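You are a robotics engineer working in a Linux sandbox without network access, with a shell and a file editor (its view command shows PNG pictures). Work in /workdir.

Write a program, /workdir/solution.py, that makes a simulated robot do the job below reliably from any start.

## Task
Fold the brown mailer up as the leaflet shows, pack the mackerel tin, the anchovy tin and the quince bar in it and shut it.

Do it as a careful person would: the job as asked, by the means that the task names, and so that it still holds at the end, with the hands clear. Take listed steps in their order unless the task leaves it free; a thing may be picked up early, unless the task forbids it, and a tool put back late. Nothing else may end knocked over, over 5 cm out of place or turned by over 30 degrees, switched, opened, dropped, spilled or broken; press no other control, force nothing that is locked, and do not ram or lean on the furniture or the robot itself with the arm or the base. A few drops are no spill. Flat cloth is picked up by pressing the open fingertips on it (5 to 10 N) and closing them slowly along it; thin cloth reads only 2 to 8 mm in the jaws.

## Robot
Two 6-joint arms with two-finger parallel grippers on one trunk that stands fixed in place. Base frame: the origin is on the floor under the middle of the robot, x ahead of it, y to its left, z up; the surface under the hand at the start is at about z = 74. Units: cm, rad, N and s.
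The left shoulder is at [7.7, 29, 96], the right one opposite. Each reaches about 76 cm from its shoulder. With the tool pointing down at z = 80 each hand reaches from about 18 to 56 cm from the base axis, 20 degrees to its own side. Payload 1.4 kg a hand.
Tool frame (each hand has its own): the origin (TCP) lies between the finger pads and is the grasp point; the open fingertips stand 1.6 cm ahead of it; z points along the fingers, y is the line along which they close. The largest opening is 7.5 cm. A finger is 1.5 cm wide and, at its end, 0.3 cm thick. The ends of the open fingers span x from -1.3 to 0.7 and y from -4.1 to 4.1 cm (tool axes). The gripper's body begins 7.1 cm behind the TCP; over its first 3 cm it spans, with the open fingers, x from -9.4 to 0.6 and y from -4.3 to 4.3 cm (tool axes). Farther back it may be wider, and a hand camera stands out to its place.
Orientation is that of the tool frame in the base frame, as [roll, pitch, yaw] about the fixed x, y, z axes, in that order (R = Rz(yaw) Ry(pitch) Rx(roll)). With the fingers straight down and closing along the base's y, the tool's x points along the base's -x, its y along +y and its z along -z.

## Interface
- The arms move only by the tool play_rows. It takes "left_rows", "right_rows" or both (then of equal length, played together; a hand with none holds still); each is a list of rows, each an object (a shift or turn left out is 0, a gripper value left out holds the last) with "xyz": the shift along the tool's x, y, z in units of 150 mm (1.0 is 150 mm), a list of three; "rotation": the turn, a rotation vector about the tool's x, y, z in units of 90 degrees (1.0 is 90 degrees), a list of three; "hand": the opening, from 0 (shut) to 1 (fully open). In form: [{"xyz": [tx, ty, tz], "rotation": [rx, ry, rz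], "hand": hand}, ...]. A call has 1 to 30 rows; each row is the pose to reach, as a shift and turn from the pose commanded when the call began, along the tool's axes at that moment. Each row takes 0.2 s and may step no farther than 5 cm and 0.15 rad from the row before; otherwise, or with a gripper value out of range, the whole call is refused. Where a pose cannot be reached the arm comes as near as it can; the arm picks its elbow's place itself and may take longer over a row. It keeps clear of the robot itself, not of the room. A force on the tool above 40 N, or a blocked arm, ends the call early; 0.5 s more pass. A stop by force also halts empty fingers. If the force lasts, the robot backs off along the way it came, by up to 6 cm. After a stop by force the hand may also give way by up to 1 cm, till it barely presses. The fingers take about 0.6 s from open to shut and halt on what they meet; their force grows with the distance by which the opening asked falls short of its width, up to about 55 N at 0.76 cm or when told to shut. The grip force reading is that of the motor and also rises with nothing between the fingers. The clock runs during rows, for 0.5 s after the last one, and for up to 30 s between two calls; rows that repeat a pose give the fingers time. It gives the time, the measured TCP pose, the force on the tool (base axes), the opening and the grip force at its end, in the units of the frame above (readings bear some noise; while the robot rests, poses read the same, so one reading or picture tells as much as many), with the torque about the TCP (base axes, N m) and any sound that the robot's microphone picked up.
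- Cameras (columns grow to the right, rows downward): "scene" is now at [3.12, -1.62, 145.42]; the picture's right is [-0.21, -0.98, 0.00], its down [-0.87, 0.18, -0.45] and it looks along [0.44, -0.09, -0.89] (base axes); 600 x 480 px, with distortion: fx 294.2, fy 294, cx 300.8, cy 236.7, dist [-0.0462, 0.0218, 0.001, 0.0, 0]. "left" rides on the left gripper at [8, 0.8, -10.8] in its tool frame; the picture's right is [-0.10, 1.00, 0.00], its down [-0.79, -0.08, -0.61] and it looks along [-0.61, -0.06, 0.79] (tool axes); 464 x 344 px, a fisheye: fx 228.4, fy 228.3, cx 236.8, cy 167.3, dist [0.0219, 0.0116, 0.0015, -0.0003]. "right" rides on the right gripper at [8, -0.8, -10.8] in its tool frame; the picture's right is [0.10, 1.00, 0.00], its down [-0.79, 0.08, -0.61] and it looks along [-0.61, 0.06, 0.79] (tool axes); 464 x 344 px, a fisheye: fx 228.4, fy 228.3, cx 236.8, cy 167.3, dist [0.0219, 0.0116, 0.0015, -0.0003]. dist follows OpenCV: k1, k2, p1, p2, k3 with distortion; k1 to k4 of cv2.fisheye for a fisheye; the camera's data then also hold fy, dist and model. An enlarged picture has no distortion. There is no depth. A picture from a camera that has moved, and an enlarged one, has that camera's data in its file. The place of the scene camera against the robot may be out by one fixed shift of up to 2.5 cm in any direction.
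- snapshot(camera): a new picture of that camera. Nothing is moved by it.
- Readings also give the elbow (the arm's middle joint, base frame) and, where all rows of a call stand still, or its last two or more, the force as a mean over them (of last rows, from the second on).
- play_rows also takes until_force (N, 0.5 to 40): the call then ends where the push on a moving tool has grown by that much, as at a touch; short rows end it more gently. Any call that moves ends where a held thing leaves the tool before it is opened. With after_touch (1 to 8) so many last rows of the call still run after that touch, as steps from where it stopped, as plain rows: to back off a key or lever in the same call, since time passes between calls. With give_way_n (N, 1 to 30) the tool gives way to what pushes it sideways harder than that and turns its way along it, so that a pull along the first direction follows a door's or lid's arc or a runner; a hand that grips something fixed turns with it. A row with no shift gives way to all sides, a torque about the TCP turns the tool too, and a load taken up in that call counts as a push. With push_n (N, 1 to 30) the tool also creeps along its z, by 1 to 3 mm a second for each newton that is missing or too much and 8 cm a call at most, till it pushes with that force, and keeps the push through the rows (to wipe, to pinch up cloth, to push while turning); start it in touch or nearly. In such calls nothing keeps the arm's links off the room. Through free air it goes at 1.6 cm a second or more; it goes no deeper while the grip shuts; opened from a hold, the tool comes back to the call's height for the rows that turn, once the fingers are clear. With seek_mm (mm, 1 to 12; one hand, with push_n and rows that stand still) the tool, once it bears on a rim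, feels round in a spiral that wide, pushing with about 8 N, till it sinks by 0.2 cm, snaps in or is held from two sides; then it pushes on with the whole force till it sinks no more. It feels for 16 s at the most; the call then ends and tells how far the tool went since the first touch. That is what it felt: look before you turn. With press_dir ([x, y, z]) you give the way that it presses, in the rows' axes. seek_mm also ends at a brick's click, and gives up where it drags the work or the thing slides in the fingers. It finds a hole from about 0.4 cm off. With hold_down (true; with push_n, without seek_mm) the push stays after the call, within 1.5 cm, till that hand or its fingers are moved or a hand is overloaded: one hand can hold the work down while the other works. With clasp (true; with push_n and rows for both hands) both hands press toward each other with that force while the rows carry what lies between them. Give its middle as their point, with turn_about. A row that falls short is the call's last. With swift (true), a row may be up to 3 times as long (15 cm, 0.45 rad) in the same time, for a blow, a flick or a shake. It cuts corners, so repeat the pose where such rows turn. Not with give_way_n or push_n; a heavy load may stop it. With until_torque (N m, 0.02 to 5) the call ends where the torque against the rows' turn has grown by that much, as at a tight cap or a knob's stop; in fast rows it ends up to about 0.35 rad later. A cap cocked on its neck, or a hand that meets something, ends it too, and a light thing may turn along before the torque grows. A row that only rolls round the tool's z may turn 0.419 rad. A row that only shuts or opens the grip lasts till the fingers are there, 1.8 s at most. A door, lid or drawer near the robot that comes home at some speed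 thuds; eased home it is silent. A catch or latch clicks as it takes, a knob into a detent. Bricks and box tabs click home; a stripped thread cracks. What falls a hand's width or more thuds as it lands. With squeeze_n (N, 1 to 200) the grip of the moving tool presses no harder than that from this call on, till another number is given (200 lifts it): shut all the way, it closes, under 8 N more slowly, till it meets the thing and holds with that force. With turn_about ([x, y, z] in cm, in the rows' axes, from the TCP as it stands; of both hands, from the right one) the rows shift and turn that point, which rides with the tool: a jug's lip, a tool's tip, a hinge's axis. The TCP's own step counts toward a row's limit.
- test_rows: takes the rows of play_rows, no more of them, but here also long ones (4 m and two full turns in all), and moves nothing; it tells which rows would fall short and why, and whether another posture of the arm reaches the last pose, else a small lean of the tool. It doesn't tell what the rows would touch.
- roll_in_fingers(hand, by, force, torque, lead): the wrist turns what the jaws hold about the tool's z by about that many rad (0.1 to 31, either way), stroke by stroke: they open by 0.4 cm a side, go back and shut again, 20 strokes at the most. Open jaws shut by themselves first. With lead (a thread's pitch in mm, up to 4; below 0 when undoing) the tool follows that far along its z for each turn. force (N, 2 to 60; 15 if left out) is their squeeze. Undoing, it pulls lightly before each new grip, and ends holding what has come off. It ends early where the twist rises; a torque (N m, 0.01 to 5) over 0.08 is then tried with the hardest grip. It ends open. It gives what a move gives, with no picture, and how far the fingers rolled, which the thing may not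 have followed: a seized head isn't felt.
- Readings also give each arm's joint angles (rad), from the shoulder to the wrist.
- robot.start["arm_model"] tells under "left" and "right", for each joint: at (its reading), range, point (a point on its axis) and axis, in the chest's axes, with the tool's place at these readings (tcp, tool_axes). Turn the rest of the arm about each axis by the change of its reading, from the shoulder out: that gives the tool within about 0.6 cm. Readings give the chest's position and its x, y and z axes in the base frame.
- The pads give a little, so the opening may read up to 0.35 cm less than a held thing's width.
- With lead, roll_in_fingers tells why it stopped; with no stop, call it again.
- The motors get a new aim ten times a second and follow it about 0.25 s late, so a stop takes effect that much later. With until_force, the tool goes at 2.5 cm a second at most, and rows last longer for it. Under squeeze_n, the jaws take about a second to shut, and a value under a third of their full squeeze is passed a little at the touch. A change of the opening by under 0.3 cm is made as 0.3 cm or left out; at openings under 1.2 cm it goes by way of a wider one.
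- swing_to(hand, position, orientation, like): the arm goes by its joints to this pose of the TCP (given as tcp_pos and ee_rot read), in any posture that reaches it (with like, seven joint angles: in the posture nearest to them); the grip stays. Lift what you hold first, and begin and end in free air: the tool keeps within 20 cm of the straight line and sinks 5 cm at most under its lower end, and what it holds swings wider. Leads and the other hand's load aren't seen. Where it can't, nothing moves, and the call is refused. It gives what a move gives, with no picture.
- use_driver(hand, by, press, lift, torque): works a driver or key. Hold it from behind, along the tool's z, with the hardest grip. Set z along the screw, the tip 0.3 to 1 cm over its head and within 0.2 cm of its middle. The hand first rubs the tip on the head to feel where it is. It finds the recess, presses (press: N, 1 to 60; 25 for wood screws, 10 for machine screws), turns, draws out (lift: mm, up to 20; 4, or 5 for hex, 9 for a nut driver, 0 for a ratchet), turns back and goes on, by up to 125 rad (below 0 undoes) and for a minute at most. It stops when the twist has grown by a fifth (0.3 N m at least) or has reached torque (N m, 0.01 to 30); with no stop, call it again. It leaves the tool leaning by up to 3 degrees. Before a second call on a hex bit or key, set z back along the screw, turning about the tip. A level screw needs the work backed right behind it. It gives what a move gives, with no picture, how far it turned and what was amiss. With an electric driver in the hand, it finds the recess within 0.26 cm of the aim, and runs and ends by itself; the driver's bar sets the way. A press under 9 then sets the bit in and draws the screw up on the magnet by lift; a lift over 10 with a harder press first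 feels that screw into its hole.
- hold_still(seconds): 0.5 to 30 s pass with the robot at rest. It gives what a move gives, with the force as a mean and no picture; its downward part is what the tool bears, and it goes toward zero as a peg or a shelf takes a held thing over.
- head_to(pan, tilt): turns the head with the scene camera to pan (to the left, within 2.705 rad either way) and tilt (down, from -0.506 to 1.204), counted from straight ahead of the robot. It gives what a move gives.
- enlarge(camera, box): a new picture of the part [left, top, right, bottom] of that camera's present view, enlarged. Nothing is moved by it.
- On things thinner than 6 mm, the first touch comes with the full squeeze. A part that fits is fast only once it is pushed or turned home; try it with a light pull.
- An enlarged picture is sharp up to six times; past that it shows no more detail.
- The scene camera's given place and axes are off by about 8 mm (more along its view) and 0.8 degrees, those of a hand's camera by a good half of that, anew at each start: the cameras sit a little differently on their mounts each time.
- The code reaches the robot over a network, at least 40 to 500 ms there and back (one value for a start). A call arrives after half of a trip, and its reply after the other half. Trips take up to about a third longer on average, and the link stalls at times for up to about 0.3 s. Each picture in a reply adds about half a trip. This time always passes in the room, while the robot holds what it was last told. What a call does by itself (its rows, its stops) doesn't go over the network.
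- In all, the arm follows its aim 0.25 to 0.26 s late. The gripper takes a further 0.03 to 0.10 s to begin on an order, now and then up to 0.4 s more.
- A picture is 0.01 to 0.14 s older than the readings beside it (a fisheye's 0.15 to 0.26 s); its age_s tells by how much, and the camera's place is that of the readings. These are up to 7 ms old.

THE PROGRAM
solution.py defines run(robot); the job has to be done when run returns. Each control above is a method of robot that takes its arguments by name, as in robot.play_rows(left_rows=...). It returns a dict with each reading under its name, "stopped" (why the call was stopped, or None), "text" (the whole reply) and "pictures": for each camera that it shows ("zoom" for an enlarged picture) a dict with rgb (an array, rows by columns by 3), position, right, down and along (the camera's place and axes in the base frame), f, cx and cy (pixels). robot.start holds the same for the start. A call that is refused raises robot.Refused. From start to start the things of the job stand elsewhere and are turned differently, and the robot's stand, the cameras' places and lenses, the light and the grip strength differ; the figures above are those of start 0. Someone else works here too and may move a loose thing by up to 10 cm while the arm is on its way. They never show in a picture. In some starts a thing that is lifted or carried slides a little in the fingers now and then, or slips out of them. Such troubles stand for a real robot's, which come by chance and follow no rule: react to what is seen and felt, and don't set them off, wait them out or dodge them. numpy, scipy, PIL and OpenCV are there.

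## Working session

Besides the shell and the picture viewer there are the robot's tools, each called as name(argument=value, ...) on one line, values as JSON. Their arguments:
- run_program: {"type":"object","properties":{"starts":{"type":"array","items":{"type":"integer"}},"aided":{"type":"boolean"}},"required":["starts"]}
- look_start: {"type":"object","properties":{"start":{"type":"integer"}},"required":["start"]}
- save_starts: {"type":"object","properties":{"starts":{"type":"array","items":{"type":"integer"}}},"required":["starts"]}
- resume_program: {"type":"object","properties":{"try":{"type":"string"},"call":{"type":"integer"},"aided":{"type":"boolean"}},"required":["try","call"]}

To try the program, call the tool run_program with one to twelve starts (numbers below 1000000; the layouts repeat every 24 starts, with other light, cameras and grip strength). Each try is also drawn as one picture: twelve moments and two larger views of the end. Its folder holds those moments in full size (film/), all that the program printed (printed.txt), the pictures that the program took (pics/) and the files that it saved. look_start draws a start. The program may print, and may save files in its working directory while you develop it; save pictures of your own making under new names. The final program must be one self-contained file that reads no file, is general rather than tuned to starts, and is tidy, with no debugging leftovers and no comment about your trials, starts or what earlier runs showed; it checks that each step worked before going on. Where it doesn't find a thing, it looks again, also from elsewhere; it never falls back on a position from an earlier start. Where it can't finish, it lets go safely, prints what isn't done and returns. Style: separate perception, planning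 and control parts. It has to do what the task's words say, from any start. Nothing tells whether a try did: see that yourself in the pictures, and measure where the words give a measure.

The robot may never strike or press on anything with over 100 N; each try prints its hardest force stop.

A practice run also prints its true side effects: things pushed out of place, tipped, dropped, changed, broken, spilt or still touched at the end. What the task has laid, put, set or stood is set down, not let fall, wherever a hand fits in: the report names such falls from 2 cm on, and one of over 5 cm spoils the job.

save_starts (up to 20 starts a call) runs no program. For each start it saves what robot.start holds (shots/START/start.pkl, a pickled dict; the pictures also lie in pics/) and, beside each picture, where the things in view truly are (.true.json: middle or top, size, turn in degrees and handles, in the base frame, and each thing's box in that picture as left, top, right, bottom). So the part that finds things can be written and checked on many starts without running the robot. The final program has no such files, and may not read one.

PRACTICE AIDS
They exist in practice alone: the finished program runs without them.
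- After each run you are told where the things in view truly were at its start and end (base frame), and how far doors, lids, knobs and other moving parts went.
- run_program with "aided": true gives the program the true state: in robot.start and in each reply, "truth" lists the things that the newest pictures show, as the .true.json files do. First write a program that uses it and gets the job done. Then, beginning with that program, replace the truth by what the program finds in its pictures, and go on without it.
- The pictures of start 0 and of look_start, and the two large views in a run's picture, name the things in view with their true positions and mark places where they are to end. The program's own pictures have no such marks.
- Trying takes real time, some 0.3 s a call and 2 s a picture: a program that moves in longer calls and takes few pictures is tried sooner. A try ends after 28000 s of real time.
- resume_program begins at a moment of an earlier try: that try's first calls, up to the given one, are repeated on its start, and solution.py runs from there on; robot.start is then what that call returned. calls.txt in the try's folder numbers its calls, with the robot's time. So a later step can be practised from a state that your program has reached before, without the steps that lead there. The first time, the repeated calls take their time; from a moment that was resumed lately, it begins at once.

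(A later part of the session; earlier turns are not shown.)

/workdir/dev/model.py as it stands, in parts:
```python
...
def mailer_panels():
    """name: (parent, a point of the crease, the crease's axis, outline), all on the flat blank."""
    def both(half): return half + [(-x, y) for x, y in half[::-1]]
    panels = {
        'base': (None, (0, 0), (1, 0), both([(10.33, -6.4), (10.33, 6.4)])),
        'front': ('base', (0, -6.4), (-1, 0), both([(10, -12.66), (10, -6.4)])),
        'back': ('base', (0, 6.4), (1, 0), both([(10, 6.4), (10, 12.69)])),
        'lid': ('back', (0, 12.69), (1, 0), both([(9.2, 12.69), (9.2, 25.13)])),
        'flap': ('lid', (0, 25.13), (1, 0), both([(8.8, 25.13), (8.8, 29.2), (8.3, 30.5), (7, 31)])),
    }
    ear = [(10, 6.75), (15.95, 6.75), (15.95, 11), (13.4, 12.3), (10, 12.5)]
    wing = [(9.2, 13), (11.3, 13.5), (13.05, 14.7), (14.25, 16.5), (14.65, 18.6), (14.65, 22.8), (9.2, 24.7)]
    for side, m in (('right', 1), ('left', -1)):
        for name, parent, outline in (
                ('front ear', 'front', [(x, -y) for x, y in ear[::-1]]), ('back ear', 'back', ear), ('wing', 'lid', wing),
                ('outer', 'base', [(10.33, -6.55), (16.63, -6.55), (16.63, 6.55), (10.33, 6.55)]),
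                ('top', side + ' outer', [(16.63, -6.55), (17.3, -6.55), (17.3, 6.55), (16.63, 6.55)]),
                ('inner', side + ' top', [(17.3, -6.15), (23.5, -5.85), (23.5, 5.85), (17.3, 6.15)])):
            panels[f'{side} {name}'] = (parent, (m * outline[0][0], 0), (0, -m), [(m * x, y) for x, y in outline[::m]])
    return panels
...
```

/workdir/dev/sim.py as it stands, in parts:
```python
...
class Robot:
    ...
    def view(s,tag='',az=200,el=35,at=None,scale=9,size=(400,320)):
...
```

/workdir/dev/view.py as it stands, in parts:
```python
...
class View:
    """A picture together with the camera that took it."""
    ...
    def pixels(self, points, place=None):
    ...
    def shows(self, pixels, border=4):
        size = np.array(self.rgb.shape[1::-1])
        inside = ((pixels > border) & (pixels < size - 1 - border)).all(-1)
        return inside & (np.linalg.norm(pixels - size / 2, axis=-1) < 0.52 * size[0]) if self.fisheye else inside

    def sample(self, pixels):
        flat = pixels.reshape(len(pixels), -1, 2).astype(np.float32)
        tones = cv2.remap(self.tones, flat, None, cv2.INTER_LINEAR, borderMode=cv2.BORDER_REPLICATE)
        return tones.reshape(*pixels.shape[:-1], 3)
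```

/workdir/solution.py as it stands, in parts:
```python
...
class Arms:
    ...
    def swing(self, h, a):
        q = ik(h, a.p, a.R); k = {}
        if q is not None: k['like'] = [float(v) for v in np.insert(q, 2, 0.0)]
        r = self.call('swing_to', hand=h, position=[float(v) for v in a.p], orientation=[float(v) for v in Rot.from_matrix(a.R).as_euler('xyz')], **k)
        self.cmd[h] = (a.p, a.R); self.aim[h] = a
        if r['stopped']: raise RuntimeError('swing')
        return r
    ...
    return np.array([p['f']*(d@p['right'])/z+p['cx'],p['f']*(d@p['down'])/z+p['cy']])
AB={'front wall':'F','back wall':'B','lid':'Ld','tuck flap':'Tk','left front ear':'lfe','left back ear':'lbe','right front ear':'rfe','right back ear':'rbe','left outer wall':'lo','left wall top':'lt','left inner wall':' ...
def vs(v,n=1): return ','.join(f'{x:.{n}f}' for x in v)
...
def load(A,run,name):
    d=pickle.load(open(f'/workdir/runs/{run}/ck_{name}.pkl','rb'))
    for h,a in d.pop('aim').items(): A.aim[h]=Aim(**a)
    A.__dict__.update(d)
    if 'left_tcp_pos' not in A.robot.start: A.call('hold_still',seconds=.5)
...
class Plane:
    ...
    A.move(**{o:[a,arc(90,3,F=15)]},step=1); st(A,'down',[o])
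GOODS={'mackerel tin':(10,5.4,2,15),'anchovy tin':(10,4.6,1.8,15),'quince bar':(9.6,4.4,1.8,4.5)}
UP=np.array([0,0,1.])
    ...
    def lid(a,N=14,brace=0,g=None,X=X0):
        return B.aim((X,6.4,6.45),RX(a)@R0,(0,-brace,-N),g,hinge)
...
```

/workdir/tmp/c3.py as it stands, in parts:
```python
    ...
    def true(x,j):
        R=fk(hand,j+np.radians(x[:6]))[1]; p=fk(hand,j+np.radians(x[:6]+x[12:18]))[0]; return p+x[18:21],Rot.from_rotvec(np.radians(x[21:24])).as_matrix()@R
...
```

View /workdir/tmp/m.png

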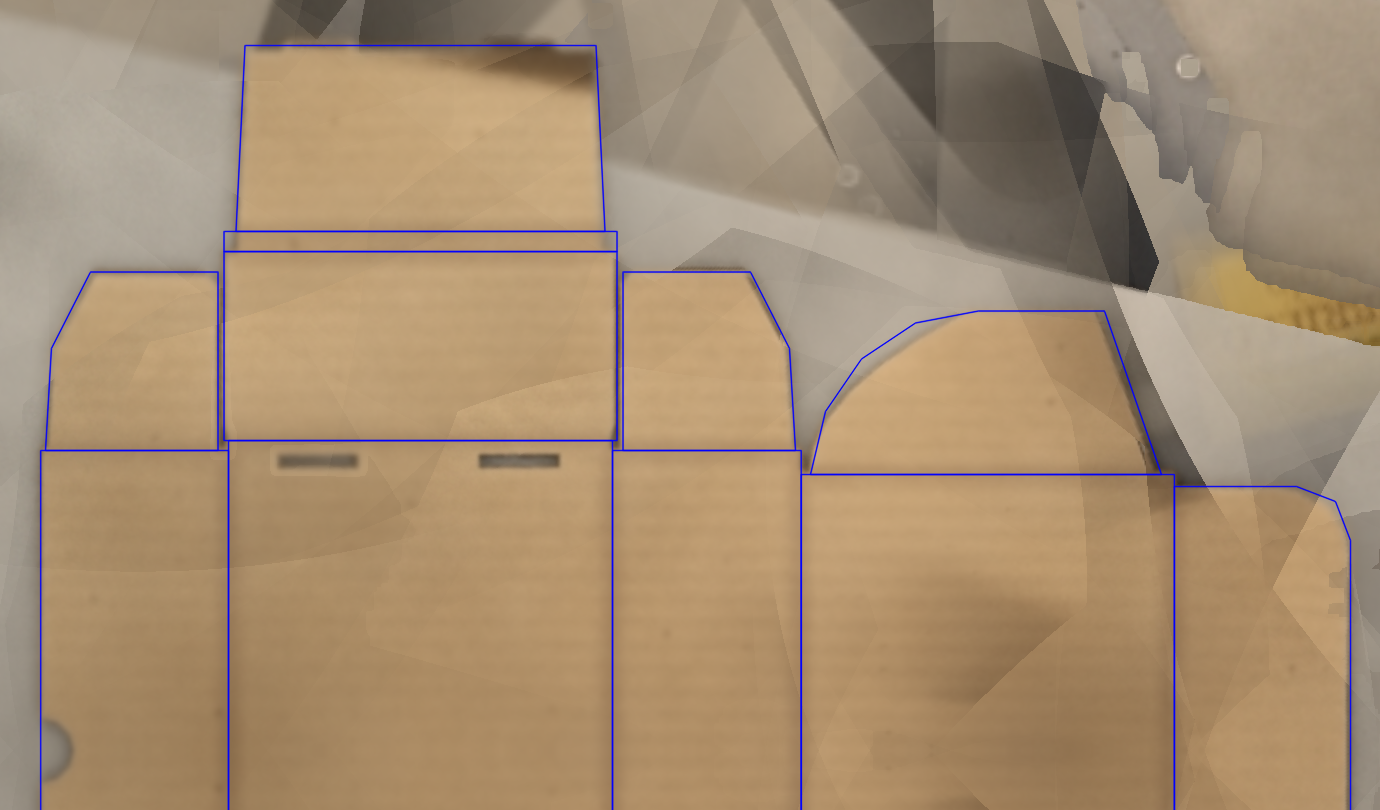

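```bash
cd /workdir; sed -i 's/(11.3, 13.5), (13.05, 14.7), (14.25, 16.5)/(11.2, 13.55), (12.75, 15), (14, 16.7)/' dev/model.py
cat > tmp/c5.py <<'E'
import sys,pickle,cv2; sys.path[:0]=['/workdir']
from solution import *
exec(open('dev/model.py').read()); exec(open('dev/view.py').read())
plot=np.full((500,700,3),255,'u1'); T=[]
for n in range(24):
  S=pickle.load(open(f'shots/{n}/start.pkl','rb'))
  for cam in('scene','left','right'):
    d=json.load(open(f'shots/{n}/pics/000_{cam}.true.json')); v=View(S['pictures'][cam])
    Y,X=np.meshgrid(np.arange(-55,55,1.),np.arange(28,70,1.)); px=v.pixels(np.stack([X,Y,X*0+74],-1)); t=v.sample(px)[v.shows(px)]; t=t[t[:,0]>4.4]; tab=np.median(t[t[:,1]<np.percentile(t[:,1],40)],0)
    for t in (d if isinstance(d,list) else d['things']):
        if t['name'] in GOODS and cam=='scene' or t['name'] in GOODS and n<8:
            l,tp,r,b=[int(x) for x in t['box']]; c=v.rgb[max(0,tp-3):b+3,max(0,l-3):r+3]; T.append(cv2.resize(c,(70,70)))
            for q,col in zip(v.tones[max(0,tp):b:2,max(0,l):r:2].reshape(-1,3)-tab,v.rgb[max(0,tp):b:2,max(0,l):r:2].reshape(-1,3)): cv2.circle(plot,(int(200+q[1]*200),int(250-q[2]*200)),0,tuple(int(x) for x in col))
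for k in range(-2,6): cv2.line(plot,(200+100*k,0),(200+100*k,500),(200,200,255)); cv2.line(plot,(0,250+100*k),(700,250+100*k),(200,200,255))
T=(T+[T[0]*0]*70)[:70]; M=np.vstack([np.hstack(T[i:i+10]) for i in range(0,70,10)]+[np.zeros((10,700,3),'u1')])
cv2.imwrite('tmp/m.png',np.hstack([plot,M])[...,::-1])
E
python3 tmp/c5.py
```

```text
Traceback (most recent call last):
  File "/workdir/tmp/c5.py", line 12, in <module>
    l,tp,r,b=[int(x) for x in t['box']]; c=v.rgb[max(0,tp-3):b+3,max(0,l-3):r+3]; T.append(cv2.resize(c,(70,70)))
                              ~^^^^^^^
KeyError: 'box'
```

View /workdir/tmp/m.png

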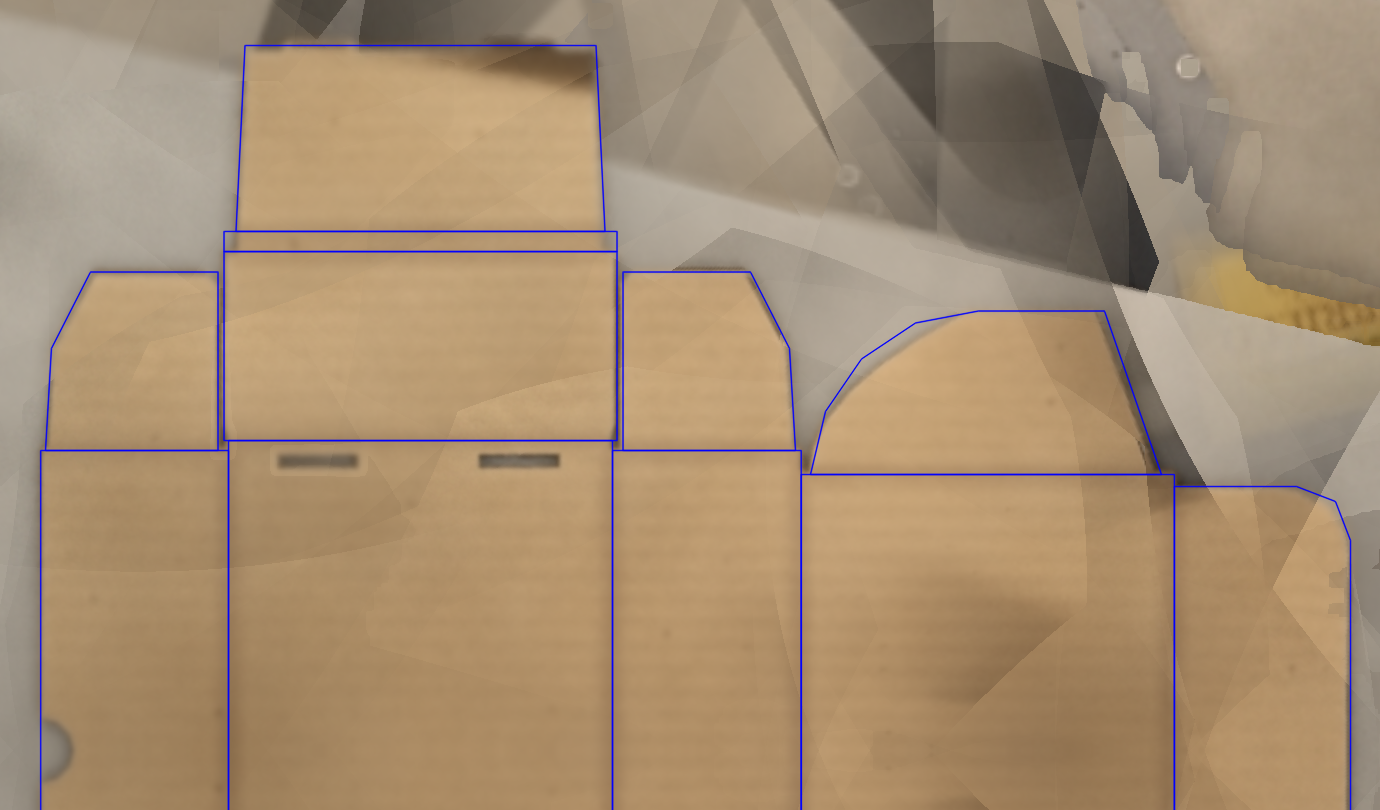

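```bash
cd /workdir; sed -i "s/t\['box'\]/[w for k,w in t.items() if 'box' in k or 'pix' in k or k=='px'][0]/" tmp/c5.py; rm tmp/m.png; python3 tmp/c5.py || head -c 600 shots/0/pics/000_scene.true.json
```

```text
{"time_s": 0.0, "things": [{"name": "brown mailer", "centre": [42.2, 1.6, 74.1], "size": [20.6, 12.8, 0.3], "yaw": -140.0, "tilt": 0, "foot_top_z": [74.0, 74.3], "box": [217, 199, 306, 274]}, {"name": "mackerel tin", "centre": [50.4, 32.3, 75.0], "size": [10.0, 5.4, 2.0], "yaw": -24.0, "tilt": 0, "foot_top_z": [74.0, 76.0], "box": [128, 234, 142, 243]}, {"name": "brown mailer inside", "top": [42.5, 1.3, 74.3], "size": [16.2, 10.1], "yaw": -140.0}, {"name": "anchovy tin", "centre": [36.5, 24.1, 74.9], "size": [10.0, 4.6, 1.8], "yaw": -176.0, "tilt": 0, "foot_top_z": [74.0, 75.8], "box": [166, 2Traceback (most recent call last):
  File "/workdir/tmp/c5.py", line 12, in <module>
    l,tp,r,b=[int(x) for x in [w for k,w in t.items() if 'box' in k or 'pix' in k or k=='px'][0]]; c=v.rgb[max(0,tp-3):b+3,max(0,l-3):r+3]; T.append(cv2.resize(c,(70,70)))
                              ~~~~~~~~~~~~~~~~~~~~~~~~~~~~~~~~~~~~~~~~~~~~~~~~~~~~~~~~~~~~~~~^^^
IndexError: list index out of range
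```

View /workdir/tmp/m.png

```text
The path /workdir/tmp/m.png does not exist. Please provide a valid path.
```

```bash
cd /workdir; sed -i "s/if t\['name'\] in GOODS and cam=='scene' or t\['name'\] in GOODS and n<8:/if t['name'] in GOODS and 'box' in t and (cam=='scene' or n<10):/" tmp/c5.py; python3 tmp/c5.py
```

```text
(no output)
```

View /workdir/tmp/m.png

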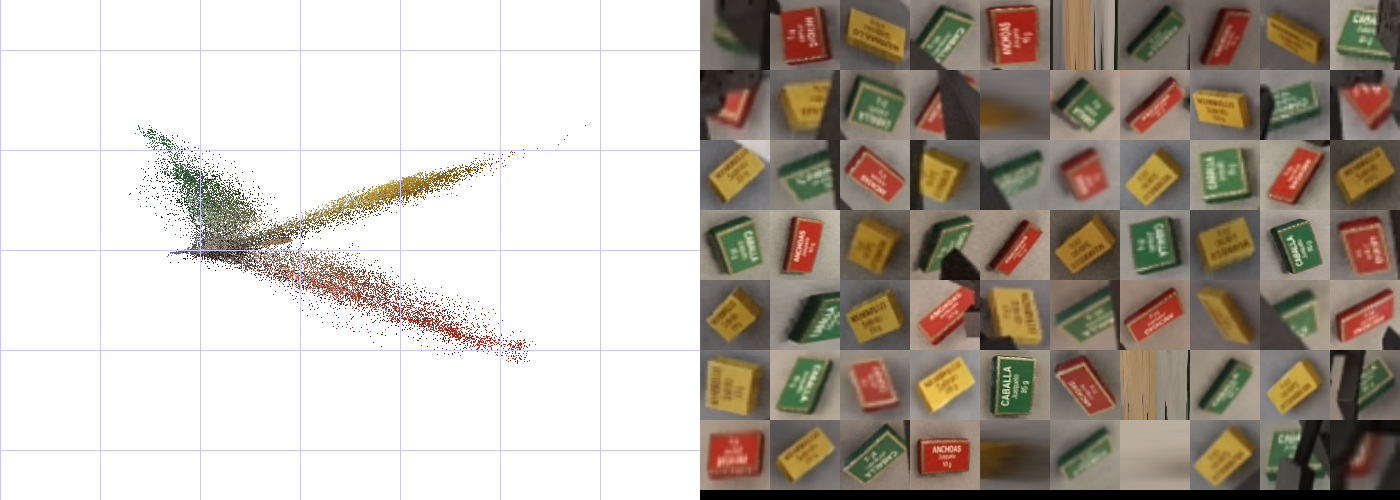

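```bash
mkdir -p /workdir/src; cd /workdir
cat > src/b.sh <<'E'
#!/bin/bash
cd /workdir; cat src/[0-9]_*.py "$@" > solution.py; python3 -m py_compile solution.py
E
chmod +x src/b.sh
cat > src/0_base.py <<'E'
"""Folds the brown mailer as its leaflet shows, packs two tins and a quince bar in it and shuts it.

The parts are: models (mailer, goods, arms), perception (pictures to poses), planning (poses to
moves) and control (playing the moves, checking each step, trying again).
Lengths are in cm, forces in N, angles in degrees and joint angles in rad.
"""
import itertools
import math
from dataclasses import dataclass, field, replace

import cv2
import numpy as np
from scipy.ndimage import gaussian_filter1d
from scipy.optimize import least_squares
from scipy.spatial.transform import Rotation


class Mishap(Exception):
    """Something did not go as planned."""


# ======================================================================================
# Models
# ======================================================================================

UP = np.array([0.0, 0.0, 1.0])
TABLE = 74.0
CARD = 0.3
SIDE = {'left': 1, 'right': -1}
OTHER = {'left': 'right', 'right': 'left'}


def unit(vector):
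    return np.asarray(vector, float) / np.linalg.norm(vector)


def wrap(angle):
    return (angle + 180) % 360 - 180


def cos_sin(angle):
    return math.cos(math.radians(angle)), math.sin(math.radians(angle))


def level(heading):
    return np.array([*cos_sin(heading), 0.0])


def heading_of(vector):
    return math.degrees(math.atan2(vector[1], vector[0]))


def turned(x=0.0, y=0.0, z=0.0):
    """The rotation that a rotation vector stands for."""
    return cv2.Rodrigues(np.radians([float(x), float(y), float(z)]))[0]


def turn_vector(rotation):
    return np.degrees(Rotation.from_matrix(rotation).as_rotvec())


def ramp(value, low, high):
    return np.clip((value - low) / (high - low), 0, 1)


# ---- The goods

@dataclass(frozen=True)
class Good:
    name: str
    colour: str
    length: float
    width: float
    height: float
    squeeze: float


MACKEREL = Good('mackerel tin', 'green', 10.0, 5.4, 2.0, 18)
ANCHOVY = Good('anchovy tin', 'red', 10.0, 4.6, 1.8, 18)
QUINCE = Good('quince bar', 'yellow', 9.6, 4.4, 1.8, 4.5)
GOODS = (MACKEREL, ANCHOVY, QUINCE)


# ---- The mailer. Its own frame lies in the middle of its base, x to the right, y toward the lid.

@dataclass(frozen=True)
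class Panel:
    parent: str
    hinge: tuple
    axis: tuple
    outline: list


def cut_pattern():
    """The panels as they lie on the flat blank, parents first, outlines anticlockwise."""
    def mirrored(half):
        return half + [(-x, y) for x, y in half[::-1]]

    panels = {
        'base': Panel('', (0, 0, 0), (1, 0, 0), mirrored([(10.33, -6.4), (10.33, 6.4)])),
        'front': Panel('base', (0, -6.4, 0), (-1, 0, 0), mirrored([(10, -12.66), (10, -6.4)])),
        'back': Panel('base', (0, 6.4, 0), (1, 0, 0), mirrored([(10, 6.4), (10, 12.69)])),
        'lid': Panel('back', (0, 12.69, 0), (1, 0, 0), mirrored([(9.2, 12.69), (9.2, 25.13)])),
        'flap': Panel('lid', (0, 25.13, 0), (1, 0, 0), mirrored([(8.8, 25.13), (8.8, 29.2), (8.3, 30.5), (7, 31)])),
    }
    ear = [(10, 6.75), (15.95, 6.75), (15.95, 11), (13.4, 12.3), (10, 12.5)]
    wing = [(9.2, 13), (11.2, 13.55), (12.75, 15), (14, 16.7), (14.65, 18.6), (14.65, 22.8), (9.2, 24.7)]
    for side, m in (('right', 1), ('left', -1)):
        for name, parent, outline in (
                ('front ear', 'front', [(x, -y) for x, y in ear[::-1]]),
                ('back ear', 'back', ear),
                ('wing', 'lid', wing),
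                ('outer', 'base', [(10.33, -6.55), (16.63, -6.55), (16.63, 6.55), (10.33, 6.55)]),
                ('top', f'{side} outer', [(16.63, -6.15), (17.3, -6.15), (17.3, 6.15), (16.63, 6.15)]),
                ('inner', f'{side} top', [(17.3, -6.15), (23.5, -5.85), (23.5, 5.85), (17.3, 6.15)])):
            panels[f'{side} {name}'] = Panel(parent, (m * outline[0][0], 0, 0), (0, -m, 0),
                                             [(m * x, y) for x, y in outline[::m]])
    return panels


PANELS = cut_pattern()
CREASES = list(PANELS)[1:]
PIVOT = np.array([0.0, 5.3, 0.0])  # the middle of the smallest circle round the blank
BLANK_RADIUS = 26.5


class Mailer(dict):
    """The mailer's place (x, y, z, yaw, tilt about its x) and the angle of each crease."""

    def __missing__(self, key):
        return 0.0

    def but(self, changes):
        return Mailer({**self, **changes})

    @property
    def pose(self):
        return np.array([self['x'], self['y'], self['yaw']])

    def placements(self):
        """For each panel, the rotation and shift that take it from the flat blank into the room."""
        placed = {'base': (turned(z=self['yaw']) @ turned(x=self['tilt']),
                           np.array([self['x'], self['y'], TABLE + CARD / 2 + self['z']]))}
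        for name in CREASES:
            panel = PANELS[name]
            rotation, shift = placed[panel.parent]
            bent = rotation @ turned(*np.multiply(panel.axis, self[name])) if self[name] else rotation
            placed[name] = bent, shift + (rotation - bent) @ panel.hinge
        return tuple(np.array(part) for part in zip(*placed.values()))


def distance_to_blank(point):
    """How far a point of the mailer's frame lies outside the flat blank."""
    spot = float(point[0]), float(point[1])
    return -max(cv2.pointPolygonTest(np.float32(panel.outline), spot, True) for panel in PANELS.values())


# ---- The arms

JOINT_LOW = np.array([-2.583, -1.535, 0.34, -1.535, 0.035, -2.059])
JOINT_HIGH = np.array([3.019, 2.059, 3.054, 1.535, 3.106, 2.059])
JOINT_STIFFNESS = np.array([8000.0, 8000, 8000, 1000, 1000, 1000])  # N cm per rad
UPPER_ARM, FOREARM, FOREARM_BEND, WRIST, HAND, CRANK = 26.4, 25.22, 0.24, 7.39, 16.63, 4.42
FINGERTIP = np.array([0.0, 0.0, 1.6])
FULL_OPENING = 7.5
BODY_EDGE = (20.8, 87.0)  # x and z of the front edge of the plate that carries the arms


def shoulder(hand):
    return np.array([6.0, 30.0 * SIDE[hand], 96.0])


def leaning(tilt, toward, camera):
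    """Fingers down, camera on the side `camera`, and then the hand tilted toward the heading `toward`."""
    upright = np.column_stack([level(camera), level(camera - 90), -UP])
    return turned(*tilt * level(toward + 90)) @ upright


def inverse_kinematics(hand, position, rotation):
    """Joint angles with the elbow up, or None where the arm is too short."""
    side, along = SIDE[hand], rotation[:, 2]
    wrist = position - HAND * along - CRANK * rotation[:, 0] - shoulder(hand)
    swing = heading_of(wrist)
    radial, across = level(swing), level(swing + 90)
    pitch = math.atan2(along @ radial, along[2]) % (2 * math.pi)
    out = wrist @ radial - 2.0 - WRIST * math.sin(pitch)
    height = wrist[2] - WRIST * math.cos(pitch)
    cosine = (out ** 2 + height ** 2 - UPPER_ARM ** 2 - FOREARM ** 2) / (2 * UPPER_ARM * FOREARM)
    if abs(cosine) > 1:
        return None
    bend = math.acos(cosine)
    lift = math.atan2(out, height) - math.atan2(FOREARM * math.sin(bend), UPPER_ARM + FOREARM * cosine)
    unrolled = np.cross(across, radial * math.sin(pitch) + UP * math.cos(pitch))
    roll = math.atan2(rotation[:, 0] @ np.cross(along, unrolled), rotation[:, 0] @ unrolled)
    return np.array([-side * math.radians(swing), lift, bend + FOREARM_BEND, pitch - lift - bend - FOREARM_BEND,
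                     math.pi / 2 + side * math.asin(np.clip(along @ across, -1, 1)), -side * roll])


def joint_chain(hand, joints):
    """The six joint axes, a point on each, and the tool's position and rotation."""
    side = SIDE[hand]
    swing = -side * math.degrees(joints[0])
    radial, across = level(swing), level(swing + 90)
    upper, fore, link = (radial * math.sin(pitch) + UP * math.cos(pitch)
                         for pitch in np.cumsum(joints[1:4]) - (0, FOREARM_BEND, 0))
    points = shoulder(hand) + np.cumsum([0 * UP, 2 * radial, UPPER_ARM * upper, FOREARM * fore, WRIST * link, 0 * UP], 0)
    along = link * math.sin(joints[4]) - side * across * math.cos(joints[4])
    unrolled = np.cross(across, link)
    camera = unrolled * math.cos(joints[5]) - side * np.cross(along, unrolled) * math.sin(joints[5])
    axes = np.array([-side * UP, across, across, across, -side * unrolled, -side * along])
    return axes, points, points[-1] + HAND * along + CRANK * camera, np.column_stack([camera, np.cross(along, camera), along])


def forward_kinematics(hand, joints):
    return joint_chain(hand, joints)[2:]


def joint_margin(joints):
    return -1.0 if joints is None else min((joints - JOINT_LOW).min(), (JOINT_HIGH - joints).min())


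def arm_spheres(hand, joints, opening=FULL_OPENING):
    """Centres and radii of spheres that cover a whole arm."""
    axes, (_, top, elbow, wrist, knuckle, _), position, rotation = joint_chain(hand, joints)
    link = unit(knuckle - wrist)
    out = np.cross(link, axes[1])
    rods = [((x, -3.2, -8.1), (x, 3.2, -8.1), 0.9) for x in (-0.6, -4.4, -8.2)]
    rods += [((-4.4, 0, -10), (-4.4, 0, -18), 2.5), ((8, 0, -10.8), (0, 0, -11.3), 1.2)]
    for sign in (1, -1):
        tip, root = (0, sign * (opening / 2 + 0.1), 1.3), sign * (opening / 2 + 1)
        rods += [(tip, (x, root, -5), 0.4) for x in (0, -3, -6)] + [((-0.5, root, -6), (-8.3, root, -6), 0.8)]
    rods = [(position + rotation @ start, position + rotation @ end, radius) for start, end, radius in rods]
    rods += [(knuckle + 0.9 * out + 1.3 * link, knuckle + 6.9 * out + 1.3 * link, 3.3), (wrist, wrist, 4.9),
             (wrist + 2.9 * out, knuckle + 4.1 * out, 3.0), (top, elbow, 4.0),
             (wrist, elbow + 6 * np.cross(unit(wrist - elbow), axes[1]), 4.0)]
    return np.vstack([np.linspace(start, end, 8) for start, end, _ in rods]), np.repeat([rod[2] for rod in rods], 8)


def body_gap(centres, radii):
    """The least distance of a hand's spheres from the robot's plate."""
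    return (np.hypot(np.maximum(centres[:, 0] - BODY_EDGE[0], 0), centres[:, 2] - BODY_EDGE[1]) - radii).min()


@dataclass
class ArmErrors:
    """How an arm truly differs from its readings."""
    hand: str
    offsets: np.ndarray = field(default_factory=lambda: np.zeros(6))
    shift: np.ndarray = field(default_factory=lambda: np.zeros(3))
    camera: np.ndarray = field(default_factory=lambda: np.zeros(6))

    def true_pose(self, joints):
        position, rotation = forward_kinematics(self.hand, joints + self.offsets)
        return position + self.shift, rotation

    def joints_for(self, position, rotation):
        joints = inverse_kinematics(self.hand, position - self.shift, rotation)
        return None if joints is None else joints - self.offsets


E
cat > src/1_percep.py <<'E'
# ======================================================================================
# Perception
# ======================================================================================

def nudged(place, change):
    """A camera's place (position, axes as rows), shifted and turned along its own axes."""
    position, axes = place
    return position + change[:3] @ axes, turned(*change[3:]).T @ axes


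class View:
    """A picture and the camera that took it. Its tones are brightness, warmth and greenness."""

    def __init__(self, picture):
        self.place = (np.array(picture['position'], float),
                      np.array([picture['right'], picture['down'], picture['along']], float))
        self.focal = np.array([picture['f'], picture.get('fy', picture['f'])], float)
        self.centre = np.array([picture['cx'], picture['cy']], float)
        self.fisheye = picture.get('model') == 'fisheye'
        self.distortion = np.array(picture.get('dist', np.zeros(5)), float)
        smooth = cv2.GaussianBlur(np.asarray(picture['rgb'], np.float32), (0, 0), 0.7)
        red, green, blue = np.log(smooth + 8).transpose(2, 0, 1)
        self.tones = np.dstack([(red + green + blue) / 3, red - blue, green - (red + blue) / 2])
        self.size = np.array(red.shape[::-1])
        self.open = np.zeros(red.shape, np.uint8)
        self.open[4:-4, 4:-4] = 1
        if self.fisheye:
            rows, columns = np.indices(red.shape)
            self.open[np.hypot(columns - self.size[0] / 2, rows - self.size[1] / 2) > 0.51 * self.size[0]] = 0

    def pixels(self, points, place=None):
        position, axes = place or self.place
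        seen, k = (np.asarray(points, float) - position) @ axes.T, self.distortion
        if self.fisheye:
            radius = np.hypot(seen[..., :1], seen[..., 1:2]) + 1e-9
            angle = np.arctan2(radius, seen[..., 2:])
            flat = seen[..., :2] / radius * angle * np.polyval([*k[3::-1], 1], angle ** 2)
        else:
            flat = seen[..., :2] / np.maximum(seen[..., 2:], 1.0)
            flat = flat * np.polyval([k[1], k[0], 1], (flat ** 2).sum(-1, keepdims=True))
        return np.clip(flat * self.focal + self.centre, -9999, 9999)

    def sample(self, image, pixels):
        grid = pixels.reshape(len(pixels), -1, 2).astype(np.float32)
        return cv2.remap(image, grid, None, cv2.INTER_LINEAR).reshape(pixels.shape[:-1] + image.shape[2:])

    def shows(self, pixels):
        return self.sample(self.open, pixels) > 0

    def cover(self, centres, radii):
        """Leave out the parts of the picture that these spheres hide."""
        depths = np.maximum((centres - self.place[0]) @ self.place[1][2], 1.0)
        for pixel, radius in zip(self.pixels(centres), (1.15 * radii + 0.8) * self.focal[0] / depths):
            cv2.circle(self.open, (int(pixel[0]), int(pixel[1])), int(radius), 0, -1)

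    def from_above(self, xs, ys, z):
        """The tones on a level grid (rows follow y), and where the picture shows it."""
        pixels = self.pixels(np.dstack([*np.meshgrid(xs, ys), np.full((len(ys), len(xs)), z)]))
        return self.sample(self.tones, pixels), self.shows(pixels)

    def table_tone(self):
        """The tones of the bare table, which is the coolest large surface ahead of the robot."""
        tones, shown = self.from_above(np.arange(29, 66, 0.5), np.arange(-55, 55, 0.5), TABLE)
        tones = tones[shown]
        if len(tones) < 50:
            raise Mishap('the camera does not show the table')
        tones = tones[tones[:, 0] > np.percentile(tones[:, 0], 70) - 0.5]
        return np.median(tones[tones[:, 1] <= np.percentile(tones[:, 1], 50)], axis=0)


def best_placement(evidence, xs, ys, outlines, band, yaws):
    """Where outlines best enclose the evidence: (contrast to a band round them, x, y, yaw)."""
    cell = xs[1] - xs[0]
    half = int((np.linalg.norm(np.vstack(outlines), axis=1).max() + band) / cell) + 2
    best = (-np.inf, 0, 0, 0)
    for yaw in yaws:
        shape = np.zeros((2 * half + 1, 2 * half + 1), np.uint8)
        for outline in outlines:
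            corners = np.asarray(outline) @ turned(z=yaw)[:2, :2].T / cell + half
            cv2.fillConvexPoly(shape, np.int32(np.round(16 * corners)), 1, shift=4)
        inside = (shape > 0) & (cv2.distanceTransform(shape, cv2.DIST_L2, 5) <= 2 * band / cell)
        around = (shape == 0) & (cv2.distanceTransform(1 - shape, cv2.DIST_L2, 5) <= band / cell)
        scores = cv2.filter2D(np.float32(evidence), -1, inside / inside.sum() - around / around.sum(),
                              borderType=cv2.BORDER_CONSTANT)
        row, column = np.unravel_index(scores.argmax(), scores.shape)
        best = max(best, (float(scores[row, column]), xs[column], ys[row], yaw))
    return best


# ---- The goods

def colour_evidence(tones, colour):
    """From 0 to 1: how clearly tones, taken against the table's, are of a colour."""
    warm, green = tones[..., 1], tones[..., 2]
    if colour == 'green':
        return ramp(green - 0.35 * warm, 0.04, 0.12) * ramp(green, 0.04, 0.1)
    if colour == 'red':
        return ramp(0.05 * warm - green, 0.03, 0.12) * ramp(warm, 0.2, 0.45)
    return ramp(green - 0.12 * warm, 0.04, 0.1) * ramp(warm, 0.3, 0.6)


def locate_good(view, good, near=None, floor=0.0):
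    """A good's x, y and yaw, on the whole table or near a point; None if the view does not show it."""
    if near is None:
        xs, ys, yaws = np.arange(18, 92, 0.5), np.arange(-80, 80, 0.5), range(0, 180, 10)
    else:
        xs, ys, yaws = near[0] + np.arange(-17, 17, 0.15), near[1] + np.arange(-17, 17, 0.15), range(0, 180, 2)
    tones, shown = view.from_above(xs, ys, TABLE + floor + good.height / 2)
    evidence = colour_evidence(tones - view.table_tone(), good.colour) * shown
    outline = np.array([(1, 1), (-1, 1), (-1, -1), (1, -1)]) * (good.length / 2 + 0.2, good.width / 2 + 0.2)
    contrast, *pose = best_placement(evidence, xs, ys, [outline], 1.5, yaws)
    return np.array(pose, float) if contrast > 0.4 else None


# ---- The flat blank

def edge_samples(spacing=0.7):
    """Along the cut edges: points, directions, their panels, and whether they lie on the blank's rim."""
    samples = []
    for index, panel in enumerate(PANELS.values()):
        corners = np.column_stack([panel.outline, np.zeros(len(panel.outline))])
        for start, end in zip(corners, np.roll(corners, -1, axis=0)):
            count, along = max(1, round(np.linalg.norm(end - start) / spacing)), unit(end - start)
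            outward = np.cross(along, UP)
            for point in start + np.outer((np.arange(count) + 0.5) / count, end - start):
                if distance_to_blank(point + 0.1 * outward) > 0.02:
                    samples.append((point, along, index, distance_to_blank(point + 0.8 * outward) > 0.25))
    return tuple(np.array(part) for part in zip(*samples))


EDGE_POINTS, EDGE_DIRECTIONS, EDGE_PANELS, ON_RIM = edge_samples()


def cut_edges(mailer):
    """The sampled cut edges in the room: points, directions along them and outward."""
    rotations, shifts = (part[EDGE_PANELS] for part in mailer.placements())
    points, along, outward = (np.einsum('nij,nj->ni', rotations, vectors)
                              for vectors in (EDGE_POINTS, EDGE_DIRECTIONS, np.cross(EDGE_DIRECTIONS, UP)))
    return points + shifts, along, outward


def rim_of(mailer):
    return tuple(part[ON_RIM] for part in cut_edges(mailer))


def edge_normals(view, edges, place=None):
    """Where edges lie in a picture, their outward normals there and their pixels per cm."""
    points, along, outward = edges
    pixels = view.pixels(points, place)
    tangents = (view.pixels(points + 0.05 * along, place) - pixels) / 0.05
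    scale = np.linalg.norm(tangents, axis=1) + 1e-6
    normals = tangents[:, ::-1] * (1, -1) / scale[:, None]
    away = ((view.pixels(points + 0.05 * outward, place) - pixels) * normals).sum(1)
    return pixels, normals * np.where(away < 0, -1, 1)[:, None], scale


def strongest_step(strength, steps, reach):
    """For each profile across an edge: the offset and the height of its peak, near ones preferred."""
    peak = (strength * np.exp(-0.5 * (steps / reach) ** 2) * (abs(steps) <= reach))[:, 1:-1].argmax(1) + 1
    before, top, after = (strength[np.arange(len(peak)), peak + k] for k in (-1, 0, 1))
    fraction = np.clip(0.5 * (before - after) / np.minimum(before - 2 * top + after, -1e-6), -1, 1)
    return steps[peak] + fraction * (steps[1] - steps[0]), top


def match_rim(view, rim, place, reach):
    """Finds the step from warm card to cool table within `reach` pixels of each point of the rim."""
    pixels, normals, _ = edge_normals(view, rim, place)
    steps = np.arange(-reach - 4, reach + 4.1, 0.5)
    across = pixels[:, None] + steps[:, None] * normals[:, None]
    sideways = (normals[:, ::-1] * (1, -1))[:, None]
    tones = np.mean([view.sample(view.tones, across + k * sideways) for k in (-1.5, 0, 1.5)], axis=0)
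    shown = view.shows(across).all(1)
    brightness = np.percentile(tones[shown, :, 0], 65) if shown.any() else 0
    lit = gaussian_filter1d(np.float32(tones[..., 0] < brightness - 0.65), 3, axis=1) < 0.1
    offsets, heights = strongest_step(-5 * gaussian_filter1d(tones[..., 1], 2, axis=1, order=1) * lit, steps, reach)
    return shown & (heights > 0.07), pixels + offsets[:, None] * normals, normals


def camera_over_blank(view, mailer, place):
    """The camera's true place, if the flat blank lies as given, and the share of its rim that fits."""
    rim = rim_of(mailer)
    for reach in (16, 10, 6, 4, 3):
        found, targets, normals = match_rim(view, rim, place, reach)

        def misses(change):
            off = view.pixels(rim[0][found], nudged(place, change)) - targets[found]
            return np.concatenate([(off * normals[found]).sum(1), change / (2, 2, 2, 5, 5, 5) * reach / 5])

        fit = least_squares(misses, np.zeros(6), loss='cauchy', f_scale=reach / 5)
        place = nudged(place, fit.x)
    return place, (abs(fit.fun[:-6]) < 1.2).sum() / len(found)


def swivel_onto_blank(view, mailer):
    """The camera's place, turned so that the blank's outline lies roughly on the card in its picture."""
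    points, _, outward = rim_of(mailer)
    pairs = np.array([points - 1.2 * outward, points + 1.2 * outward])

    def contrast(place):
        pixels = view.pixels(pairs, place)
        inner, outer = view.sample(view.tones, pixels)
        alike = abs(inner[:, 0] - outer[:, 0]) < 0.6
        return (np.clip(inner[:, 1] - outer[:, 1], -0.3, 0.3) * alike * view.shows(pixels).all(0)).sum()

    swivels = itertools.product(range(-14, 15, 2), range(-14, 15, 2), range(-8, 9, 4))
    return max((nudged(view.place, np.array([0, 0, 0, *swivel])) for swivel in swivels), key=contrast)


def locate_blank(view):
    """The flat blank, searched for on the whole table; None if the view does not show it."""
    xs, ys = np.arange(10, 95, 0.5), np.arange(-65, 65, 0.5)
    tones, shown = view.from_above(xs, ys, TABLE + CARD)
    evidence = np.where(shown, ramp((tones - view.table_tone())[..., 1], 0.08, 0.28), 0.3)
    contrast, x, y, yaw = best_placement(evidence, xs, ys, [p.outline for p in PANELS.values()], 2.0, range(-180, 180, 3))
    return Mailer(x=x, y=y, yaw=yaw) if contrast > 0.5 else None


# ---- Calibration: the flat blank serves as the target for all three cameras

@dataclass
class Sighting:
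    """A hand camera's place as read (in the tool's frame) and as the blank showed it."""
    joints: np.ndarray
    mount: tuple
    seen: tuple


def mount_of(view, position, rotation):
    return rotation.T @ (view.place[0] - position), view.place[1] @ rotation


def hand_camera_place(errors, joints, mount):
    position, rotation = errors.true_pose(joints)
    return nudged((position + rotation @ mount[0], mount[1] @ rotation.T), errors.camera)


def carried_along(place, old, new):
    """A camera's place when it is moved with the mailer from one pose to another."""
    rotation = turned(z=new[2] - old[2])
    return rotation @ (place[0] - (*old[:2], 0)) + (*new[:2], 0), place[1] @ rotation.T


def place_change(place, wanted):
    """The change with which `nudged` takes one place to another."""
    return np.concatenate([place[1] @ (wanted[0] - place[0]), turn_vector(place[1] @ wanted[1].T)])


def fit_arm_errors(sightings, assumed):
    """Each arm's errors, and the blank's true pose, from sightings made with an assumed pose."""
    arm_spread = [0.7, 0.7, 0.7, 3.5, 2, 2] + [0.4] * 3 + [0.3, 0.3, 1.0, 0.4, 0.4, 0.4]
    spread = np.array([5, 5, 5] + 2 * arm_spread)

    def unpack(values):
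        errors = {}
        for hand, part in zip(SIDE, values[3:].reshape(2, -1)):
            # The readings are about right where the hand works, however far the joints are off.
            usual = inverse_kinematics(hand, np.array([36, 15 * SIDE[hand], 88]), leaning(0, 0, 180))
            offsets = np.radians(part[:6])
            drift = forward_kinematics(hand, usual + offsets)[0] - forward_kinematics(hand, usual)[0]
            errors[hand] = ArmErrors(hand, offsets, part[6:9] - drift, part[9:])
        return errors, assumed + values[:3]

    def misses(scaled):
        errors, pose = unpack(scaled * spread)
        changes = np.array([place_change(hand_camera_place(errors[hand], one.joints, one.mount),
                                         carried_along(one.seen, assumed, pose))
                            for hand in SIDE for one in sightings[hand]]) / (0.15, 0.15, 0.15, 0.3, 0.3, 0.3)
        damping = (1 + (changes ** 2).mean(1, keepdims=True) / 6) ** 0.4
        return np.concatenate([(changes / damping).ravel(), scaled])

    return unpack(least_squares(misses, np.zeros(len(spread)), max_nfev=20).x * spread)


E
src/b.sh; cat > tmp/c6.py <<'E'
import sys,pickle,time; sys.path[:0]=['/workdir']
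from solution import *
np.set_printoptions(precision=2,suppress=True,linewidth=200)
for run in sys.argv[1:]:
    D=pickle.load(open(f'runs/{run}/cal.pkl','rb')); t=D['truth']['brown mailer']; t0=time.time()
    v=View(D['scene']); m=locate_blank(v); z=View(D['zoom']); pl,sh=camera_over_blank(z,m,z.place); print(m.pose,t['centre'],t['yaw'],sh,time.time()-t0)
    S={h:[] for h in SIDE}; o=[]
    for h,p,r,_ in D['shots']:
        w=View(p); pos,R=np.array(r[h+'_tcp_pos']),Rotation.from_euler('xyz',r[h+'_ee_rot']).as_matrix()
        seen,share=camera_over_blank(w,m,swivel_onto_blank(w,m)); o.append(round(float(share),2))
        if share>.3: S[h].append(Sighting(inverse_kinematics(h,pos,R),mount_of(w,pos,R),seen))
    print(sorted(o)[::4],time.time()-t0)
    E=[]
    for k in (0,1):
        e,pose=fit_arm_errors({h:s[k::2] for h,s in S.items()},m.pose); E.append(e); print(pose,*[(np.degrees(a.offsets),a.shift,a.camera[:3]) for a in e.values()],time.time()-t0)
    print('split diff',[np.abs([E[0][h].true_pose(s.joints)[0]-E[1][h].true_pose(s.joints)[0] for s in S[h]]).max(0) for h in SIDE])
    ch=place_change(z.place,carried_along(pl,m.pose,pose)); v.place=nudged(v.place,ch); print('scene',ch)
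    for g in GOODS: print(locate_good(v,g),locate_good(v,g,locate_good(v,g)),D['truth'][g.name]['centre'],D['truth'][g.name]['yaw']%180)
E
python3 tmp/c6.py 082_start23 082_start5 082_start34 | sed 's/array//g'
```

```text
[ 43.5   3.  171. ] [43.9, 2.1, 74.1] 170.0 0.8695652173913043 0.3456859588623047
[0.32, 0.4, 0.45, 0.45, 0.48, 0.49, 0.49, 0.51, 0.54, 0.57, 0.58, 0.6, 0.66] 5.699808359146118
[ 44.     2.19 169.7 ] (([-0.17,  0.08,  0.03, -2.8 ,  0.26, -1.81]), ([-1.15,  0.06, -0.06]), ([ 0.03, -0.05, -0.59])) (([-0.17,  0.09,  0.  ,  0.  , -0.61,  0.05]), ([0.05, 0.03, 0.07]), ([-0.02, -0.05, -0.14])) 6.7820539474487305
[ 44.06   2.24 169.8 ] (([ 0.03,  0.28, -0.12, -2.88,  0.3 , -1.62]), ([-1.21,  0.32,  0.4 ]), ([ 0.03, -0.34, -0.23])) (([-0.03,  0.47, -0.35,  0.01, -0.76,  0.17]), ([ 0.02, -0.26,  0.23]), ([ 0.08, -0.16, -0.01])) 7.980581760406494
split diff [([0.14, 0.15, 0.46]), ([0.08, 0.21, 0.19])]
scene [ 0.15 -0.67  0.88 -0.45  0.25 -0.39]
[63. 33. 90.] [63.1  33.25 92.  ] [63.2, 33.2, 75.0] 96.0
[ 47.5  36.5 160. ] [ 47.3  36.6 160. ] [47.4, 36.6, 74.9] 160.0
[ 52.  -30.5  90. ] [ 52.1 -30.4  94. ] [51.7, -30.6, 74.9] 93.0
[ 39.5 -10.  -99. ] [39.7, -11.9, 74.1] -98.0 0.9407114624505929 0.34459877014160156
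[0.21, 0.4, 0.43, 0.46, 0.48, 0.49, 0.52, 0.55, 0.57, 0.6, 0.64, 0.74, 0.81] 5.549176454544067
[ 39.73 -10.97 -97.82] (([ 0.3 ,  0.09, -0.25, -4.02,  2.63, -0.46]), ([-1.88,  0.36,  0.07]), ([-0.02, -0.17,  0.28])) (([ 0.32, -0.36,  0.79,  4.3 , -0.02, -0.22]), ([ 2.05,  0.53, -0.49]), ([ 0.29, -0.31,  1.49])) 6.704373121261597
[ 39.75 -11.04 -97.78] (([ 0.14,  0.33, -0.42, -3.9 ,  2.67, -0.56]), ([-2.  ,  0.25,  0.15]), ([-0.02, -0.17,  0.26])) (([ 0.04, -0.33,  0.67,  4.56, -0.12, -0.58]), ([ 2.1 ,  0.69, -0.63]), ([ 0.26, -0.26,  1.37])) 7.965678691864014
split diff [([0.08, 0.06, 0.06]), ([0.15, 0.06, 0.18])]
scene [ 0.38  1.46  0.56  1.24  0.06 -0.24]
[ 59.5  16.  130. ] [ 59.45  15.8  128.  ] [59.6, 15.2, 75.0] 126.0
[ 41.5  22.5 120. ] [ 41.45  22.6  124.  ] [41.6, 21.6, 74.9] 123.0
[ 49. -49. 160.] [ 49.25 -48.75 162.  ] [48.9, -50.0, 74.9] 161.0
[ 44.5   8.  171. ] [43.8, 6.4, 74.1] 172.0 0.8735177865612648 0.3334488868713379
[0.29, 0.4, 0.44, 0.47, 0.49, 0.49, 0.52, 0.53, 0.55, 0.56, 0.59, 0.6, 0.62] 5.660653591156006
[ 43.77   6.13 171.58] (([ 0.05,  0.38, -0.38,  1.92, -0.48, -2.03]), ([ 0.75, -0.11, -0.24]), ([-0.36,  0.41,  0.18])) (([ 0.19,  0.31, -0.57, -0.47,  1.74,  0.15]), ([-0.67,  0.02,  0.03]), ([-0.11, -0.21, -1.29])) 6.977744102478027
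[ 43.75   6.1  171.35] (([-0.09,  0.32, -0.16,  1.78, -0.51, -2.24]), ([ 0.75, -0.14, -0.05]), ([-0.33,  0.29,  0.3 ])) (([ 0.02,  0.75, -0.68, -0.54,  1.55,  0.31]), ([-0.7 , -0.03,  0.16]), ([-0.04, -0.2 , -1.43])) 8.400908946990967
split diff [([0.06, 0.1 , 0.18]), ([0.05, 0.13, 0.17])]
scene [ 0.05 -0.21  2.08 -0.66  1.28  0.25]
[65.  36.5 50. ] [64.8 36.6 54. ] [65.0, 37.3, 75.0] 51.0
[ 38.  29. 110.] [ 37.95  29.1  114.  ] [37.8, 29.6, 74.9] 115.0
[ 43.5 -41.5  60. ] [ 43.6  -41.25  60.  ] [43.7, -40.7, 74.9] 59.0
```

```bash
cd /workdir; python3 - <<'E'
s=open('src/1_percep.py').read()
s=s.replace('''def carried_along(''','''FINGER_CORNERS = np.array([(0.4, -3.85, 1.6), (0.4, 3.85, 1.6)])


def fingertip_pixels(views, mount):
    """Where a hand's camera shows its open fingertips: the tops of what is dark in all its pictures."""
    brightness = np.percentile([view.tones[..., 0] for view in views], 75, axis=0)
    tips = []
    for column, row in views[0].pixels(FINGER_CORNERS, mount).astype(int) - 25:
        patch = np.exp(brightness[row:row + 60, column:column + 50])
        dark = patch < (np.median(patch[:15]) + patch.min()) / 2
        labels = cv2.connectedComponents(np.uint8(dark))[1]
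        rows, columns = np.nonzero(labels == labels.flat[patch.argmin()])
        tips.append((column + columns[rows <= rows.min() + 1].mean(), row + rows.min() - 0.5))
    return np.array(tips)


def carried_along(''')
s=s.replace('''def fit_arm_errors(sightings, assumed):''','''def fit_arm_errors(sightings, assumed, W=1):''')
s=s.replace('''    joints: np.ndarray
    mount: tuple
''','''    view: View
    joints: np.ndarray
    mount: tuple
''')
s=s.replace('''
    def unpack(values):''','''    tips = {hand: fingertip_pixels([one.view for one in seen], seen[0].mount) for hand, seen in sightings.items()}

    def unpack(values):''')
s=s.replace('''        return np.concatenate([(changes / damping).ravel(), scaled])
''','''        tips_off = np.ravel([first.view.pixels(FINGER_CORNERS, nudged(first.mount, errors[hand].camera)) - tips[hand]
                             for hand, (first, *_) in sightings.items()]); fit_arm_errors.t = tips_off
        return np.concatenate([(changes / damping).ravel(), W * 3 * np.arcsinh(tips_off / 3), scaled])
''')
open('src/1_percep.py','w').write(s)
s=open('tmp/c6.py').read()
s=s.replace("Sighting(inv","Sighting(w,inv").replace("    E=[]\n","    E=[]\n    for W in(0,1): fit_arm_errors(S,m.pose,W); print('tips',fit_arm_errors.t)\n").replace("E.append(e); print","E.append(e) #")
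s=s[:s.index("    ch=place")]
open('tmp/c6.py','w').write(s)
E
src/b.sh; python3 tmp/c6.py 082_start23 082_start5 082_start34 | sed 's/array//g' | grep -E 'tips|split'
```

```text
tips [ 1.88  1.86 -0.44  2.56 -1.7   4.04 -3.54  2.85]
tips [ 1.67  0.8  -0.83  1.34 -0.15  1.9  -2.65  1.27]
split diff [([0.08, 0.14, 0.14]), ([0.07, 0.18, 0.24])]
tips [ 4.71  1.04  1.07  1.27  2.12  1.46 -2.99  0.96]
tips [ 3.36  0.7  -0.08  0.45  1.99  0.89 -2.65  0.47]
split diff [([0.05, 0.07, 0.07]), ([0.11, 0.07, 0.14])]
tips [ 1.78  2.72 -1.94  1.42 -0.24  2.33 -2.47  1.46]
tips [ 1.9   1.54 -1.73  0.51  0.48  1.22 -1.95  0.63]
split diff [([0.09, 0.1 , 0.09]), ([0.08, 0.15, 0.2 ])]
```

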